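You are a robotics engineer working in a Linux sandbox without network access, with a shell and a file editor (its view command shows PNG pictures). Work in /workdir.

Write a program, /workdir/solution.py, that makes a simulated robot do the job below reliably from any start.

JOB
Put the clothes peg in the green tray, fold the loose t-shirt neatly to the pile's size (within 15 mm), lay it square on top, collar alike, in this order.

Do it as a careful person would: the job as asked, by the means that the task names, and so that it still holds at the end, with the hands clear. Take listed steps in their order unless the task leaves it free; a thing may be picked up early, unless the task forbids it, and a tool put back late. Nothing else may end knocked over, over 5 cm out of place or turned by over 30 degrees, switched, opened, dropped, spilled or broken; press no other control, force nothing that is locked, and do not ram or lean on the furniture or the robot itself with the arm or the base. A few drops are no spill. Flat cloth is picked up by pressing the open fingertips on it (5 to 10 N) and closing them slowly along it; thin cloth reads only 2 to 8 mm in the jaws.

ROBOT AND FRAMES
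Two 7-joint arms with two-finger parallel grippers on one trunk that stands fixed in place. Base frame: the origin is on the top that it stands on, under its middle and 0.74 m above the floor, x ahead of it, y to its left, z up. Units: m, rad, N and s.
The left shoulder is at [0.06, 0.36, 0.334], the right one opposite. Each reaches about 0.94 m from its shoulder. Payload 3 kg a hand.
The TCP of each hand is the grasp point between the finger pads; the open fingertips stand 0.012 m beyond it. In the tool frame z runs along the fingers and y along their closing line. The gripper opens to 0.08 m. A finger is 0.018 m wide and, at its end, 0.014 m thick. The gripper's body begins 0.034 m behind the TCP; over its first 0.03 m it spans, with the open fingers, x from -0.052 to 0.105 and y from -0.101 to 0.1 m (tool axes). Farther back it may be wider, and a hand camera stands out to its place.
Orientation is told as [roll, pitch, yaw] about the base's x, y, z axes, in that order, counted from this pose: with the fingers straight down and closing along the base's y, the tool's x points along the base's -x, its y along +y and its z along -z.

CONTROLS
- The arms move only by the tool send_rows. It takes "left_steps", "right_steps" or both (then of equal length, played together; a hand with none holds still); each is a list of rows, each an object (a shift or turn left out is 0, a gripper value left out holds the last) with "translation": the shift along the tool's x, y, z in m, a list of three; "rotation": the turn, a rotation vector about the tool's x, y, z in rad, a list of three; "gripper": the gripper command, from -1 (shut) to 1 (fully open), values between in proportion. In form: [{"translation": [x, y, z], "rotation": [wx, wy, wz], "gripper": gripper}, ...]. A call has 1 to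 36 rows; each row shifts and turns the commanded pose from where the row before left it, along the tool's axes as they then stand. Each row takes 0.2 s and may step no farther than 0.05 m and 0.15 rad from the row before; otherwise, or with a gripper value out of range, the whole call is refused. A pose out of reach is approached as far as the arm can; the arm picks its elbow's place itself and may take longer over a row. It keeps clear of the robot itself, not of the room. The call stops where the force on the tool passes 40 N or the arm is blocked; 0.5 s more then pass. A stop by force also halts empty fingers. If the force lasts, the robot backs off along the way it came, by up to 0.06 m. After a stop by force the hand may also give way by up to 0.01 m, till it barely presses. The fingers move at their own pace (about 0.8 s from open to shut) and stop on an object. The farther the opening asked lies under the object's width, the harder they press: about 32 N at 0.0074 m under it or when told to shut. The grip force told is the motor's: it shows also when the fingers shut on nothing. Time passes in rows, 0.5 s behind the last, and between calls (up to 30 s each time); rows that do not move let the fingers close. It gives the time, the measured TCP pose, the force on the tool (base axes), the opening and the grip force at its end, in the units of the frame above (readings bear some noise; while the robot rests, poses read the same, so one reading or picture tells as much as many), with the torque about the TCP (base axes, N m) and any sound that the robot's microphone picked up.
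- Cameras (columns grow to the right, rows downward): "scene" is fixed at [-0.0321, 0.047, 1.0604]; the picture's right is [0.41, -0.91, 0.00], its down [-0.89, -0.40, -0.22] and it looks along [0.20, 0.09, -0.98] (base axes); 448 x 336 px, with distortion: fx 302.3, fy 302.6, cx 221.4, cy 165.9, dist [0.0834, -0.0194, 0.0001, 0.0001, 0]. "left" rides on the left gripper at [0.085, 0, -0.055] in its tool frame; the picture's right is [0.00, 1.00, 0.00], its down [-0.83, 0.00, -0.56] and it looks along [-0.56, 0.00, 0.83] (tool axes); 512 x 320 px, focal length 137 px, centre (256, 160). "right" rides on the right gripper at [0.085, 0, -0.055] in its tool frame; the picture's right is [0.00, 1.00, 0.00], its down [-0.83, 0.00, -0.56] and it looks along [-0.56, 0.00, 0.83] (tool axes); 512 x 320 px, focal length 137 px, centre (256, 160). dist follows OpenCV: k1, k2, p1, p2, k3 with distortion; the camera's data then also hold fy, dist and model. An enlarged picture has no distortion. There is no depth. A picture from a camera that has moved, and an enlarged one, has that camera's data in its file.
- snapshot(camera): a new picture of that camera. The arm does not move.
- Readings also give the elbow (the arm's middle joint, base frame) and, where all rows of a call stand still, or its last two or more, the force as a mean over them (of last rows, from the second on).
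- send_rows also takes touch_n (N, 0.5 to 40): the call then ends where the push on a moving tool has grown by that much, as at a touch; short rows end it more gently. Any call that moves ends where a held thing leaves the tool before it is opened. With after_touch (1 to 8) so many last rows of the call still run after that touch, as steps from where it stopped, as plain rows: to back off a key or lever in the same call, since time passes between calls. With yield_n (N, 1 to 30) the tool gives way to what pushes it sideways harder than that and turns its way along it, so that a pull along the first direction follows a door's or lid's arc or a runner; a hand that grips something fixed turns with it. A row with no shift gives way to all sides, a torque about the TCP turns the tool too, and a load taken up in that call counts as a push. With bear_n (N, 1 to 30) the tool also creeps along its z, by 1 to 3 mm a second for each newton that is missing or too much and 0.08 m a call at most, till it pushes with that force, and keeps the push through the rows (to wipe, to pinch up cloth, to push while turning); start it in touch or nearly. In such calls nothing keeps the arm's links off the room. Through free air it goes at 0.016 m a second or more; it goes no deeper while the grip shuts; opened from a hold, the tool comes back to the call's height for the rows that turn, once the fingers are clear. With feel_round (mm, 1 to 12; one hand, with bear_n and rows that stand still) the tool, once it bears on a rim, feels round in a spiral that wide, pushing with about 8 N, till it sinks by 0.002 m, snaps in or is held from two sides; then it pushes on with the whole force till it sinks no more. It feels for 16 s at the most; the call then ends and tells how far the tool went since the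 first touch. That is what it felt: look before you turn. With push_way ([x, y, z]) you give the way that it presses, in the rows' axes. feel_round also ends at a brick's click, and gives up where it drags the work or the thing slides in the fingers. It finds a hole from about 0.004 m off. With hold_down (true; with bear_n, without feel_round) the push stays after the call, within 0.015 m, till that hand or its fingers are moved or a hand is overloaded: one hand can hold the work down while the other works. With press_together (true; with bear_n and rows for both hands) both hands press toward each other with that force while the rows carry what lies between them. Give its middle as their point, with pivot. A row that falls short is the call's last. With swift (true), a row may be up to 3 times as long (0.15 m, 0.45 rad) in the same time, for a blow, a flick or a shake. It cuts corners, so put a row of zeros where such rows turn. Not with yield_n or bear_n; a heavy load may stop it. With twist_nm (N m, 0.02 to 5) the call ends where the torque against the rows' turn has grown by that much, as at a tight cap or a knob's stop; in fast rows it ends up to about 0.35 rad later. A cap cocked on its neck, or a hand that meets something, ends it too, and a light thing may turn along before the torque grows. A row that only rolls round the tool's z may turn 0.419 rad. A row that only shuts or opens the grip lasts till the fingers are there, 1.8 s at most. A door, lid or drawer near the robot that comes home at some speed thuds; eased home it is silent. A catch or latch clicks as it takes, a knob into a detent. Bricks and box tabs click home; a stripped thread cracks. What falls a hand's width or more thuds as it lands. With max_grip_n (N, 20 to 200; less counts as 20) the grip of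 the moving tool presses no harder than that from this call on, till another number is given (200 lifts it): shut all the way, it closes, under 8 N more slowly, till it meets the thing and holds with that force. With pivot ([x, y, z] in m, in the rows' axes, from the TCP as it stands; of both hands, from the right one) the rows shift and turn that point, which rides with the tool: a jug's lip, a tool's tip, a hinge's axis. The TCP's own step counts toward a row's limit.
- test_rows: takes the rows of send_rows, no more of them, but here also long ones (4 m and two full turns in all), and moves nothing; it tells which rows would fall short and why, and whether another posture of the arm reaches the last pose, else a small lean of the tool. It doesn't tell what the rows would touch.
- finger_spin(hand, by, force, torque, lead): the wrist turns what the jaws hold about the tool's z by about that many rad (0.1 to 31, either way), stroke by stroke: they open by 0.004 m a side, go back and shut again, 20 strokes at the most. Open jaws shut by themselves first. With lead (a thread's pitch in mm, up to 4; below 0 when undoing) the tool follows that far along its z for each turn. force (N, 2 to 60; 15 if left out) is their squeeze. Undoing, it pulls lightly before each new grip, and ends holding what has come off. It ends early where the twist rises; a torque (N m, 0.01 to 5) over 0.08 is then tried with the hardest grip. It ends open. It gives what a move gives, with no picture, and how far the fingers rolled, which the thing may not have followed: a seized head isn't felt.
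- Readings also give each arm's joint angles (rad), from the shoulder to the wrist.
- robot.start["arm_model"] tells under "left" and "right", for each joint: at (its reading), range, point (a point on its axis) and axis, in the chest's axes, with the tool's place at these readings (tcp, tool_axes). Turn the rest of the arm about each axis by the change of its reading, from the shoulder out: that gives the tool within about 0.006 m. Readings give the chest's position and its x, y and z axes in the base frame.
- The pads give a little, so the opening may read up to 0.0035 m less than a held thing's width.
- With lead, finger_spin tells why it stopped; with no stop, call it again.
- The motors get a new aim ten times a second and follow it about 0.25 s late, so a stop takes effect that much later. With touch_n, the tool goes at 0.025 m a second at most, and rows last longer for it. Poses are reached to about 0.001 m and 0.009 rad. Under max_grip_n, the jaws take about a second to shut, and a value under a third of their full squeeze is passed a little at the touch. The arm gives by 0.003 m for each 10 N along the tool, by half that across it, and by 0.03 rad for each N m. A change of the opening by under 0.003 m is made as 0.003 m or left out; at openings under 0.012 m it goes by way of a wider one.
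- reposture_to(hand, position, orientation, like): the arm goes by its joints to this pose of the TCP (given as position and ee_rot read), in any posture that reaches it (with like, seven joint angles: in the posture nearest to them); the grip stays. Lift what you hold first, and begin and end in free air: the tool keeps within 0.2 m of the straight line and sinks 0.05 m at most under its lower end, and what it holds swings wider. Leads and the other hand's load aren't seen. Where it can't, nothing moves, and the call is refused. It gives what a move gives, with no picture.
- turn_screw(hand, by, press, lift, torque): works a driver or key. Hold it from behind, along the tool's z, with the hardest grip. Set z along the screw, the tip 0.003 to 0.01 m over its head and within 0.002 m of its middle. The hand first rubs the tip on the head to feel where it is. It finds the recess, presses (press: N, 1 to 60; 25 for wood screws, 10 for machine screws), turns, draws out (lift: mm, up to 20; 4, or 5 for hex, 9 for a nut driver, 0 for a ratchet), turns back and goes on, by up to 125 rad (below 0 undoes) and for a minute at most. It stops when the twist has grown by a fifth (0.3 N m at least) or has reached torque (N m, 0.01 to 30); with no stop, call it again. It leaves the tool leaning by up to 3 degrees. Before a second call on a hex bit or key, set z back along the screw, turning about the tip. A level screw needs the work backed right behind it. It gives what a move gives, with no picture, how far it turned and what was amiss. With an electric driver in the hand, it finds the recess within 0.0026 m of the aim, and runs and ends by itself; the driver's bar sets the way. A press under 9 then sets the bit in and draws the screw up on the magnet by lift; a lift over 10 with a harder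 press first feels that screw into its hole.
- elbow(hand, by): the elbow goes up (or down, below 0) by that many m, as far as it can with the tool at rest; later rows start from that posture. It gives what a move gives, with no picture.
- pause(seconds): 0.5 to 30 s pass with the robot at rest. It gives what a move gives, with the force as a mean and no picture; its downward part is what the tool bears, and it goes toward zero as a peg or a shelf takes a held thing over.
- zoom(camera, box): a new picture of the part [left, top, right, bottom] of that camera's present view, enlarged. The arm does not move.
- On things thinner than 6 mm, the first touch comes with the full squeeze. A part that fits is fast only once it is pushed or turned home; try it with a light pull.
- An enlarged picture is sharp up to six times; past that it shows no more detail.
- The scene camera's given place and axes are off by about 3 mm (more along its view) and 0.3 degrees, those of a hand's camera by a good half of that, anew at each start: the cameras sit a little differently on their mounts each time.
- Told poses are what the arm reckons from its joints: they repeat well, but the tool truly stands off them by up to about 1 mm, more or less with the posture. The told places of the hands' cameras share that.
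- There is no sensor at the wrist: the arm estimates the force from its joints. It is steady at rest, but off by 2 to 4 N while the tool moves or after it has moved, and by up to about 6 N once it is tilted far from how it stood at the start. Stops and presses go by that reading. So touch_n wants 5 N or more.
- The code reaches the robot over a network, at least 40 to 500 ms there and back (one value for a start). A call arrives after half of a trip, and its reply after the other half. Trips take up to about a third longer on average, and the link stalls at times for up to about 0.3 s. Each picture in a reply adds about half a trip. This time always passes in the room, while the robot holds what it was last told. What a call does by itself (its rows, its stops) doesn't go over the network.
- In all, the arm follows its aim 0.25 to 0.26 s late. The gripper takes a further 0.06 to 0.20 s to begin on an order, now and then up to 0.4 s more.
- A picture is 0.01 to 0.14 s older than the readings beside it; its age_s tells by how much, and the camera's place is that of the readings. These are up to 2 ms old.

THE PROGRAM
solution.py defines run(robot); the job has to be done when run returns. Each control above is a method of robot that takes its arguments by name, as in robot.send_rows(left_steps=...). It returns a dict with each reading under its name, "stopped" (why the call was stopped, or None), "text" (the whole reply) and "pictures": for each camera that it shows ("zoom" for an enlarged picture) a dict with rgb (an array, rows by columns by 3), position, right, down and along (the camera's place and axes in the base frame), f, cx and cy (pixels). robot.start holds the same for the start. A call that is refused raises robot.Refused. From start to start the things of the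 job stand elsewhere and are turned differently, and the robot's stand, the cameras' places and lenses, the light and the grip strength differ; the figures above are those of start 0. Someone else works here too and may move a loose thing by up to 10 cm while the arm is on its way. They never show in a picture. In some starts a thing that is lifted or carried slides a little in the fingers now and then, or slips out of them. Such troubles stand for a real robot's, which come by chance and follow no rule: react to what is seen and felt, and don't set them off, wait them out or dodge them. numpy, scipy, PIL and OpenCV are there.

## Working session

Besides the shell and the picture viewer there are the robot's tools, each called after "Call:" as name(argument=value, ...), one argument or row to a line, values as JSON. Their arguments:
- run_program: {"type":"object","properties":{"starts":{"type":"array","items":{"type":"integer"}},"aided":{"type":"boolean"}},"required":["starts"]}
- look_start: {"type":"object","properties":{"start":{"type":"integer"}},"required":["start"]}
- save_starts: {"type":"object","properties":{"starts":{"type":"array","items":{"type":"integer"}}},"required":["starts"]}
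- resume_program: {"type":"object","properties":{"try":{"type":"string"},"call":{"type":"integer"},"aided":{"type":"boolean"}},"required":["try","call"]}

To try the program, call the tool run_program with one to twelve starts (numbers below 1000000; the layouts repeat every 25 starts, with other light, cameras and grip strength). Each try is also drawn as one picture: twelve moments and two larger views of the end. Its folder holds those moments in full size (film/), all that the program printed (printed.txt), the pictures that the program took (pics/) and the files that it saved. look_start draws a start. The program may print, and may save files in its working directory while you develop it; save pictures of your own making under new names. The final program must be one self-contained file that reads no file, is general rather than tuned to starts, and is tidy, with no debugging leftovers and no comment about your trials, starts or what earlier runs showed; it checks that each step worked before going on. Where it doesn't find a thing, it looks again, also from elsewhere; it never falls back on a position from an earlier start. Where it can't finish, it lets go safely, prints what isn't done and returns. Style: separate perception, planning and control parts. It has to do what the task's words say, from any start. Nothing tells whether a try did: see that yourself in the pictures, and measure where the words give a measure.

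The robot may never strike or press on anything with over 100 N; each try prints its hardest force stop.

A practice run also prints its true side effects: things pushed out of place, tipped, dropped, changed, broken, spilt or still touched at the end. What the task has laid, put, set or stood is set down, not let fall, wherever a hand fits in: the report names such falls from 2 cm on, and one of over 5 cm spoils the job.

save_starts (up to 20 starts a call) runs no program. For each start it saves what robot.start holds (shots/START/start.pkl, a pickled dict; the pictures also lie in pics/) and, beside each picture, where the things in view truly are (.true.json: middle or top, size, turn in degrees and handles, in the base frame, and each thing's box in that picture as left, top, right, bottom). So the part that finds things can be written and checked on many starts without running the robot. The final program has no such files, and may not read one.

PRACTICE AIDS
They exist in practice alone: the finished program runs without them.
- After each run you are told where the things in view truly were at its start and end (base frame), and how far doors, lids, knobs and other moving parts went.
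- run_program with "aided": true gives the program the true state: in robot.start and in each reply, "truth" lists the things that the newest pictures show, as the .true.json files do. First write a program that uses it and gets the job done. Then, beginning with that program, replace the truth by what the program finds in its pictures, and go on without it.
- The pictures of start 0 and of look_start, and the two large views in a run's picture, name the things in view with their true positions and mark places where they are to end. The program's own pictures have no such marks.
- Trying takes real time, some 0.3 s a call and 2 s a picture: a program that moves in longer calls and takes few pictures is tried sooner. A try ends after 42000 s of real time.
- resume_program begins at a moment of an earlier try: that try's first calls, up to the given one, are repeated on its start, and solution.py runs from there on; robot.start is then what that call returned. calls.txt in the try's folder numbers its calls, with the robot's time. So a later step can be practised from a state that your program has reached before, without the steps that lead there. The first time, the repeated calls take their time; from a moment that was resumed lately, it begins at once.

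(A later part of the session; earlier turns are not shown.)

View /tmp/t.png

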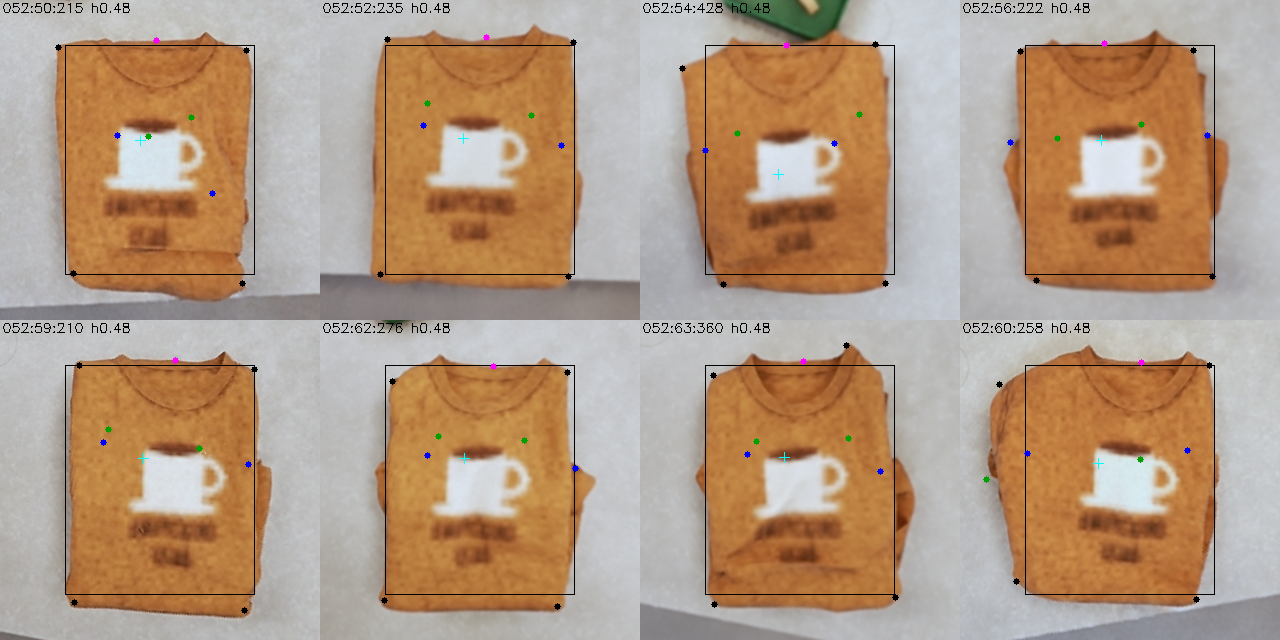

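```bash
cd /workdir; cp -r src /tmp/src_052; cat src/40_arm.py; cat dev/ed.py
```

```text
# ================================================================ planning: arms

HAND_BALLS = np.array([(0.0, 0.0, -0.075, 0.055), (0.0, 0.065, -0.07, 0.042), (0.0, -0.065, -0.07, 0.042),
                       (0.08, 0.0, -0.065, 0.032), (0.0, 0.0, -0.14, 0.055), (0.0, 0.0, -0.22, 0.06)])
# Balls along the links: the joint they belong to, how far back along the link, how far inward along its axis, radius.
LINK_BALLS = np.array([(1, 0.0, 0.07, 0.06), (1, 0.0, -0.07, 0.06), (1, -0.12, 0.0, 0.058), (1, -0.23, 0.0, 0.058),
                       (3, 0.0, 0.056, 0.058), (3, 0.0, -0.056, 0.058), (5, 0.29, 0.0, 0.06), (5, 0.2, 0.04, 0.052),
                       (5, 0.1, 0.085, 0.042), (5, 0.0, 0.075, 0.055), (5, 0.0, 0.0, 0.055)])
BALL_RADII, LINKS = np.r_[LINK_BALLS[:, 3], HAND_BALLS[:, 3]], len(LINK_BALLS)
HAND_UNDERSIDE = np.array([(0.02, 0.1, -0.036), (-0.02, 0.1, -0.036), (0.02, -0.1, -0.036), (-0.02, -0.1, -0.036),
                           (-0.052, 0.0, -0.036), (0.105, 0.02, -0.038), (0.105, -0.02, -0.038)])
POST_FOOT, POST_RADIUS, POST_LEAN, BASE_RADIUS = np.array([0.0, 0.0]), 0.045, 0.23, 0.085
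COMFORT = 0.03

PINCHING = (0.0, 0.5, 0.2)
SETTING_DOWN = (0.25, 0.5, 0.35)
LOW = (0.45, 0.7, 0.5)
LEANING = (0.35, 0.7, 0.4)
ALOFT = (0.8, 0.9, 0.7)
RIGID = (0.0, 0.0, 0.0)


class Arm:
    """Kinematics of one arm, for many postures at once, and the least-motion rule by which it follows rows."""

    def __init__(self, hand, model, chest):
        self.sense = -1 if hand == "left" else 1
        self.shoulder = SHOULDER[hand]
        self.zero = np.array(model["at"])
        self.limits = np.array(model["range"])
        self.points = np.array(model["point"]) + chest
        self.axes = unit(model["axis"])
        self.skew = np.cross(np.eye(3), self.axes[:, None])
        self.tcp = np.array(model["tcp"]) + chest
        self.tool = np.array(model["tool_axes"]).T

    def forward(self, joints):
        """Points on the joints' axes, these axes, the hand's place and the tool's axes."""
        change = (joints - self.zero)[..., None, None]
        steps = np.eye(3) + np.sin(change) * self.skew + (1 - np.cos(change)) * (self.skew @ self.skew)
        turn, shift, points, axes = np.eye(3), np.zeros(joints.shape[:-1] + (3,)), [], []
        for i in range(7):
            points.append(turn @ self.points[i] + shift)
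            turn = turn @ steps[..., i, :, :]
            axes.append(turn @ self.axes[i])
            shift = points[i] - turn @ self.points[i]
        tool = turn @ self.tool
        return np.stack(points, -2), np.stack(axes, -2), turn @ self.tcp + shift + lean_shift(tool), tool

    def follow(self, joints, position, goal_axes, rounds=2):
        for _ in range(rounds):
            points, axes, tcp, tool = self.forward(joints)
            jacobian = np.concatenate([np.cross(axes, tcp[..., None, :] - points), axes], -1)
            error = np.concatenate([position - tcp, np.cross(tool, goal_axes, axis=-2).sum(-1) / 2], -1)
            step = np.linalg.solve(jacobian.swapaxes(-1, -2) @ jacobian + 1e-4 * np.eye(6), error[..., None])
            step = (jacobian @ step)[..., 0]
            joints = joints + step / np.maximum(np.abs(step).max(-1, keepdims=True) / 0.4, 1)
        return joints

    def posture(self, poses):
        """Joint angles for these poses with the elbow up."""
        bearing = heading(poses[..., :2] - self.shoulder)
        joints = np.zeros(poses.shape[:-1] + (7,)) + [0, 0, 0, 2.1, 0, 1.04, 0]
        joints[..., 0], joints[..., 6] = self.sense * bearing, self.sense * (bearing - poses[..., 5])
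        return self.follow(joints, poses[..., :3], tool_axes(poses[..., 3:]), rounds=7)

    def easy_posture(self, poses):
        """The same with the wrist wound the better way."""
        middle = heading(poses[..., :2] - self.shoulder)[..., None] + 0.78 * self.sense
        return self.posture(np.concatenate([poses[..., :5], middle + wrap(poses[..., 5:] - middle)], -1))

    def pose_at(self, joints):
        _, _, tcp, tool = self.forward(joints)
        angles = Rotation.from_matrix(tool @ FINGERS_DOWN).as_euler("xyz")
        return np.r_[tcp, angles[:2], self.yaw_of(joints, angles[2])]

    def yaw_of(self, joints, yaw):
        """The yaw counted through as the wrist's joints have turned."""
        rough = self.sense * (joints[0] + joints[2] - joints[6] - joints[4] * math.cos(joints[5]))
        return rough + wrap(yaw - rough)

    def shape(self, joints):
        """Centres of the balls that stand in for links and hand, points under the hand's body, and the TCP."""
        points, axes, tcp, tool = self.forward(joints)
        joint, back, inward = LINK_BALLS[:, 0].astype(int), LINK_BALLS[:, 1:2], LINK_BALLS[:, 2:3]
        links = points[..., joint, :] + self.sense * (inward * axes[..., joint, :] - back * axes[..., np.minimum(joint + 1, 4), :])
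        on_tool = lambda local: (tcp - lean_shift(tool))[..., None, :] + local @ tool.swapaxes(-1, -2)
        return np.concatenate([links, on_tool(HAND_BALLS[:, :3])], -2), on_tool(HAND_UNDERSIDE), tcp


def tip_rise(pitch):
    """How much higher a leaning hand has to be for its fingertips to stand as low as an upright one's."""
    return 0.009 * abs(math.sin(pitch))


def cut(waypoints, counts):
    """Divides each leg of waypoints (..., n, 6) into that many equal steps; the first waypoint stays."""
    at = np.r_[0, np.concatenate([i + np.arange(1, n + 1) / n for i, n in enumerate(counts)] or [[]])]
    weights = np.maximum(1 - np.abs(at[:, None] - np.arange(waypoints.shape[-2])), 0)
    return weights @ waypoints


def steps_needed(paths, step, turn):
    legs = np.abs(np.diff(np.stack(list(paths)), axis=1))
    need = np.maximum(np.linalg.norm(legs[..., :3], axis=-1) / step, np.linalg.norm(legs[..., 3:], axis=-1) / turn)
    return np.maximum(np.ceil(need.max(0) - 0.01), 1).astype(int)


def likely_lean(hand, paths):
    """A first guess at the roll and pitch by which a hand reaches far out or close in, and avoids the other one."""
    path = paths[hand]
    out = path[:, :2] - SHOULDER[hand]
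    lean = unit(out) * np.interp(dist(out, 0), (0.18, 0.33, 0.74, 0.9), (-0.55, 0, 0, 0.75))[:, None]
    if len(paths) == 2:
        across = paths[OTHER[hand]][:, :2] - path[:, :2]
        lean += unit(across) * np.interp(dist(across, 0), (0.1, 0.22), (0.3, 0))[:, None]
    ahead = direction(path[:, 5])
    return np.stack([(lean * left_of(ahead)).sum(-1), -(lean * ahead).sum(-1)], -1)


def is_barred(failed, hand, joints, goal):
    """Whether a swing has failed before with the other arm where it is: once from here, or twice from elsewhere."""
    alike = lambda a, b: np.abs(a - b).max() < 0.1
    return sum(1 + alike(then[hand], joints[hand]) for mover, then, aim in failed
               if mover == hand and alike(aim, goal) and alike(then[OTHER[hand]], joints[OTHER[hand]])) >= 2


class ArmPlanner:
    """Chooses how the hands lean and turn along given paths so that the arms stay clear of everything."""

    def __init__(self, arms, room):
        self.arms, self.room = arms, room
        self.random = np.random.default_rng(0)

    def room_spare(self, hand, joints, balls, underside):
        """Room to spare (m) between one arm and the things around it, one figure per kind of thing."""
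        limits, flat, z = self.arms[hand].limits, balls[..., :2], balls[..., 2]
        column = lambda centre, top: np.hypot(dist(flat, centre), np.maximum(z - top, 0)) - BALL_RADII
        before_limit = np.minimum(joints - limits[:, 0], limits[:, 1] - joints) - 0.055
        spare = [self.room.wall_gap(flat) - BALL_RADII - 0.028,
                 column(POST_FOOT, 0.1) - 0.034,
                 np.hypot(flat[..., 0] + POST_LEAN * (z - 0.11), flat[..., 1]) - BALL_RADII - 0.036,
                 column(SHOULDER[OTHER[hand]], 0.3) - BASE_RADIUS - 0.018,
                 column(SHOULDER[hand], 0.34)[..., LINKS - 2:] - BASE_RADIUS - 0.022,
                 z[..., :LINKS] - BALL_RADII[:LINKS] - 0.05,
                 2 * (underside[..., 2] - 0.018),
                 np.minimum(0.2 * before_limit, 0.6 * before_limit)]
        for thing in self.room.things():
            spare.append(np.maximum(thing.gap(underside[..., :2]) - 0.02, 4 * (underside[..., 2] - thing.height - 0.004)))
            if thing.height > 0.08:
                spare.append(np.hypot(np.maximum(thing.gap(flat), 0), np.maximum(z - thing.height, 0)) - BALL_RADII - 0.02)
        return np.stack([s.min(-1) for s in spare], -1)

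    def spare(self, joints, goals=None):
        """Room to spare for postures of both arms; a TCP short of its goal counts as lack of room."""
        balls, parts = {}, []
        for hand in joints:
            balls[hand], underside, tcp = self.arms[hand].shape(joints[hand])
            if goals is None or hand in goals:
                parts.append(self.room_spare(hand, joints[hand], balls[hand], underside))
            if goals and hand in goals:
                short = dist(tcp, goals[hand])[..., None]
                parts.append(np.maximum(2 * COMFORT - 15 * short, 0.008 - 2 * short))
        if len(balls) == 2:
            a, b = balls.values()
            squares = (a * a).sum(-1)[..., None] + (b * b).sum(-1)[..., None, :] - 2 * a @ b.swapaxes(-1, -2)
            gaps = np.sqrt(np.maximum(squares, 0)) - BALL_RADII[:, None] - BALL_RADII
            parts.append(gaps.min((-1, -2))[..., None] - 0.012)
        shape = np.broadcast_shapes(*[p.shape[:-1] for p in parts])
        return np.concatenate([np.broadcast_to(p, shape + p.shape[-1:]) for p in parts], -1)

    def rehearse(self, joints, tracks):
        """Room to spare along tracks (tries, steps, 6). An arm without joints starts with its elbow up."""
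        trails = {hand: q for hand, q in joints.items() if hand not in tracks}
        for hand, track in tracks.items():
            arm, axes, trail = self.arms[hand], tool_axes(track[..., 3:]), []
            q = np.tile(joints[hand], (len(track), 1)) if hand in joints else arm.posture(track[:, 0])
            for i in range(track.shape[1]):
                q = arm.follow(q, track[:, i, :3], axes[:, i])
                trail.append(q)
            trails[hand] = np.stack(trail, 1)
        return self.spare(trails, {hand: track[..., :3] for hand, track in tracks.items()})

    def route(self, joints, paths, slack, twist=0.0, either_way=True):
        """Bends the waypoints' angles within slack, and turns each hand by up to twist over its whole path.

        With either_way, a hand without joints may also be half a turn round.
        Returns the waypoints and the least room to spare along them."""
        paths = {hand: np.array(path, float) for hand, path in paths.items()}
        slack, counts = np.array([*slack, (0, 0, twist)], float), steps_needed(paths.values(), 0.07, 0.35)
        options = []
        for hand, path in paths.items():
            turned = path[:, 5] - heading(path[:, :2] - SHOULDER[hand])
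            middle = round((0.78 * self.arms[hand].sense - turned.mean()) / math.pi - 0.5)
            options.append([0] if hand in joints else [m for m in (middle, middle + 1) if either_way or m % 2 == 0])
        turns = np.repeat(list(itertools.product(*options)), 2, axis=0)
        bends, weights = np.zeros(turns.shape + slack.shape), np.r_[np.ones(len(slack) - 1), 0.4 * len(slack)][:, None]
        for i, hand in enumerate(paths):
            guess = (likely_lean(hand, paths) - paths[hand][:, 3:5]) / np.maximum(slack[:-1, :2], 1e-3) * (slack[:-1, :2] > 0)
            bends[::2, i, :-1, :2] = np.clip(guess, -1, 1) * (1 - 2 * (turns[::2, i, None, None] % 2))
        for generation in itertools.count():
            tries = {hand: np.tile(path, (len(turns), 1, 1)) for hand, path in paths.items()}
            for i, hand in enumerate(paths):
                tries[hand][..., 3:5] *= 1 - 2 * (turns[:, i, None, None] % 2)
                tries[hand][..., 3:] += bends[:, i, :-1] * slack[:-1] + bends[:, i, -1:] * slack[-1]
                tries[hand][..., 5] += math.pi * turns[:, i, None]
            spare = self.rehearse(joints, {hand: cut(t, counts) for hand, t in tries.items()})
            lack = np.maximum(1 - spare / COMFORT, 0) ** 2 + 4 * np.maximum(0.2 - spare / COMFORT, 0) ** 2
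            cost = lack.max(1).sum(-1) + lack.mean(1).sum(-1) + 0.6 * (weights * bends ** 2).sum((1, 3)).mean(-1)
            order = np.argsort(cost)[:12]
            least = float(spare[order[0]].min())
            hopeless = least < -0.1 + 0.004 * generation and generation >= 4
            if cost[order[0]] < 0.15 or not slack.any() or hopeless or generation >= (8 if least > 0.008 else 18):
                return {hand: t[order[0]] for hand, t in tries.items()}, least
            parents = order[(self.random.random((72, len(paths))) ** 2 * len(order)).astype(int)]
            columns = np.arange(len(paths))
            noise = self.random.normal(size=(72, len(paths)) + slack.shape)
            noise[:, :, :-1] = ndimage.gaussian_filter1d(noise[:, :, :-1], 0.8, axis=2) + 0.5 * self.random.normal(
                size=noise[:, :, :1].shape)
            spread = 0.7 * 0.86 ** generation * self.random.random((72, len(paths), 1, 3))
            turns = np.concatenate([turns[order], turns[parents, columns]])
            bends = np.concatenate([bends[order], np.clip(0.97 * bends[parents, columns] + spread * noise, -1, 1)])

    def spare_for(self, moves, part=slice(None)):
        """The room that the best of some two-handed moves leaves over a part of its waypoints."""
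        best = -1.0
        for move in moves:
            paths, slack = move.in_full()
            if best < 0.008:
                best = max(best, self.route({}, {hand: path[part] for hand, path in paths.items()}, slack[part], move.twist)[1])
        return best

    def choose(self, moves, staying=None, enough=0.008, most=12):
        """The first of the moves that has enough room, or else the one with most.

        Returns it with its waypoints and the postures of the arms that have no part in it."""
        best = (-0.006, None)
        for move in itertools.islice(moves, most):
            paths, slack = move.in_full()
            idle = staying or {OTHER[hand]: self.park(OTHER[hand], path[1, :2], self.arms[hand].easy_posture(path))
                               for hand, path in paths.items() if OTHER[hand] not in paths}
            route, spare = self.route(idle, paths, slack, move.twist, move.either_way)
            if spare > best[0]:
                best = (spare, (move, route, idle))
            if spare > enough:
                break
        if best[1] is None:
            raise NoRoom("there is no room for the arms to make a move")
        return best[1]

    def standing_spare(self, poses):
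        """Room to spare for one arm or both at each of many poses."""
        poses = {hand: np.array(some, float) for hand, some in poses.items()}
        return self.spare({hand: self.arms[hand].easy_posture(some) for hand, some in poses.items()},
                          {hand: some[..., :3] for hand, some in poses.items()}).min(-1)

    def swing_spare(self, joints, hand, goal):
        """Least room to spare while one arm goes to a posture by its joints, leaving out tight ends."""
        trail = joints[hand] + np.linspace(0, 1, 21)[:, None] * (goal - joints[hand])
        tcp = self.arms[hand].forward(trail)[2]
        spare = self.spare({**joints, hand: trail}, {hand: tcp})
        sag = tcp[:, 2].min() - min(tcp[0, 2], tcp[-1, 2], 0.13) + 0.04
        return min(float((spare - np.minimum(spare[[0, -1]].min(0) - 0.004, 0)).min()), sag)

    def park(self, hand, spot, busy):
        """A posture that keeps the arm clear of the room and of the other arm's busy postures, and away from a spot."""
        arm = self.arms[hand]
        poses = np.array([pose(arm.shoulder + reach * direction(bearing), z, bearing)
                          for bearing in -arm.sense * np.linspace(-1.2, 2.2, 18)
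                          for reach, z in ((0.42, 0.3), (0.52, 0.3), (0.33, 0.36), (0.36, 0.6))])
        postures = arm.posture(poses)
        spare = self.spare({hand: postures[:, None], OTHER[hand]: busy[None]}, {hand: poses[:, None, :3]}).min(1)
        outwards = -arm.sense * wrap(poses[:, 5] - heading(spot - arm.shoulder))
        return postures[np.argmax(60 * np.minimum(spare.min(-1), 0.02) + 15 * np.minimum(spare[:, -1], 0.1)
                                  - np.abs(outwards - 1.45) - poses[:, 2])]

    def viewpoint(self, spot, height, hands, staying):
        """A hand and a posture in which its camera looks down on a spot, from as near that height as can be."""
        options = np.array(list(itertools.product(np.linspace(-1.5, 1.5, 7), (0.0, 0.06, 0.12), (0.0, 0.06, 0.12, 0.2, -0.06))))
        best = []
        for hand in hands:
            bearing = heading(spot - SHOULDER[hand])
            poses = np.array([pose(spot + 0.04 * direction(bearing + turn) - back * direction(bearing), height - lower,
                                   bearing + turn, pitch=0.25) for turn, lower, back in options])
            postures = self.arms[hand].posture(poses)
            spare = self.spare({**staying, hand: postures}, {hand: poses[:, :3]}).min(-1)
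            cost = np.abs(options) @ [0.02, 1.5, 1.0] - 30 * np.minimum(spare, COMFORT)
            best.append((cost.min(), hand, postures[cost.argmin()]))
        return min(best, key=lambda option: option[0])[1:]

    def way_out(self, joints, hand, start, height, wanted):
        """Waypoints on which a hand rises to a height and draws back till its arm has the room wanted."""
        shifts = np.vstack([(0, 0), *[reach * direction(np.arange(8) * math.pi / 4) for reach in (0.07, 0.15)]])
        first = raised(start, max(start[2], 0.08))
        paths = np.array([[start, first, pose(start[:2] + shift, height, start[5] + turn, lean * start[4], lean * start[3])]
                          for shift in shifts for lean in (1.0, 0.4) for turn in (0.0, 0.5, -0.5)])
        spare = self.rehearse(joints, {hand: cut(paths, [1, 5])})
        on_way = (spare - np.minimum(spare[:, :1] - 0.004, 0)).min((1, 2))
        effort = np.abs(paths[:, 2] - raised(start, height)) @ [0.08, 0.08, 0, 0.005, 0.005, 0.008]
        return paths[np.argmax(2 * np.minimum(on_way, 0.004) + np.minimum(spare[:, -1].min(-1), wanted) - effort), 1:]

    def swing_path(self, hand, start, goal):
        """The waypoints that the hand passes when its arm goes from one posture to another by the joints."""
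        return [self.arms[hand].pose_at(start + share * (goal - start)) for share in np.linspace(0.125, 1, 8)]

    def detours(self, hand, posture):
        """Postures higher than this one and swung away from the other arm."""
        arm = self.arms[hand]
        at = arm.pose_at(posture)
        bearing, reach = heading(at[:2] - arm.shoulder), np.clip(dist(at[:2], arm.shoulder), 0.4, 0.6)
        poses = np.array([pose(arm.shoulder + reach * direction(bearing - arm.sense * swing), 0.3,
                               bearing - arm.sense * swing + 0.7 * (at[5] - bearing)) for swing in (0.0, 0.5, 1.0)])
        postures = arm.posture(poses)
        return list(postures[self.spare({hand: postures}, {hand: poses[:, :3]}).min(-1) > 0])

    def transit(self, joints, goals, barred, least):
        """The shortest series of one-arm swings (hand, posture) to the goals, or None; an arm without a goal stays."""
        stops = {hand: [joints[hand]] for hand in HANDS}
        for hand, goal in goals.items():
            if np.abs(goal - joints[hand]).max() > 0.03:
                stops[hand].append(goal)
        end = tuple(len(stops[hand]) - 1 for hand in HANDS)
        for hand in goals:
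            stops[hand] += [detour for stop in stops[hand] for detour in self.detours(hand, stop)]
        postures = lambda state: {hand: stops[hand][i] for hand, i in zip(HANDS, state)}
        queue, reached = [(0.0, (0, 0), ())], set()
        while queue:
            cost, state, moves = heapq.heappop(queue)
            if state in reached:
                continue
            if moves:
                before, hand = moves[-1]
                goal = postures(state)[hand]
                if is_barred(barred, hand, postures(before), goal) or self.swing_spare(postures(before), hand, goal) < least:
                    continue
            reached.add(state)
            if state == end:
                states = [before for before, _ in moves[1:]] + [state]
                return [(hand, postures(after)[hand]) for (_, hand), after in zip(moves, states)]
            for side, hand in enumerate(HANDS):
                for i, stop in enumerate(stops[hand]):
                    after = (i, state[1]) if side == 0 else (state[0], i)
                    if after not in reached:
                        length = 1 + 0.2 * np.abs(stop - stops[hand][state[side]]).max()
                        heapq.heappush(queue, (cost + length, after, moves + ((state, hand),)))
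        return None
def sub(p,*pairs):
    p='/workdir/'+p; s=open(p).read()
    for a,b in zip(pairs[::2],pairs[1::2]):
        assert s.count(a)==1,(p,a,s.count(a)); s=s.replace(a,b)
    open(p,'w').write(s)
def between(p,a,b,new):
    p='/workdir/'+p; s=open(p).read(); assert s.count(a)==1,(a,s.count(a)); i=s.index(a); j=s.index(b,i+1) if b else len(s)
    open(p,'w').write(s[:i]+new+s[j:])
```

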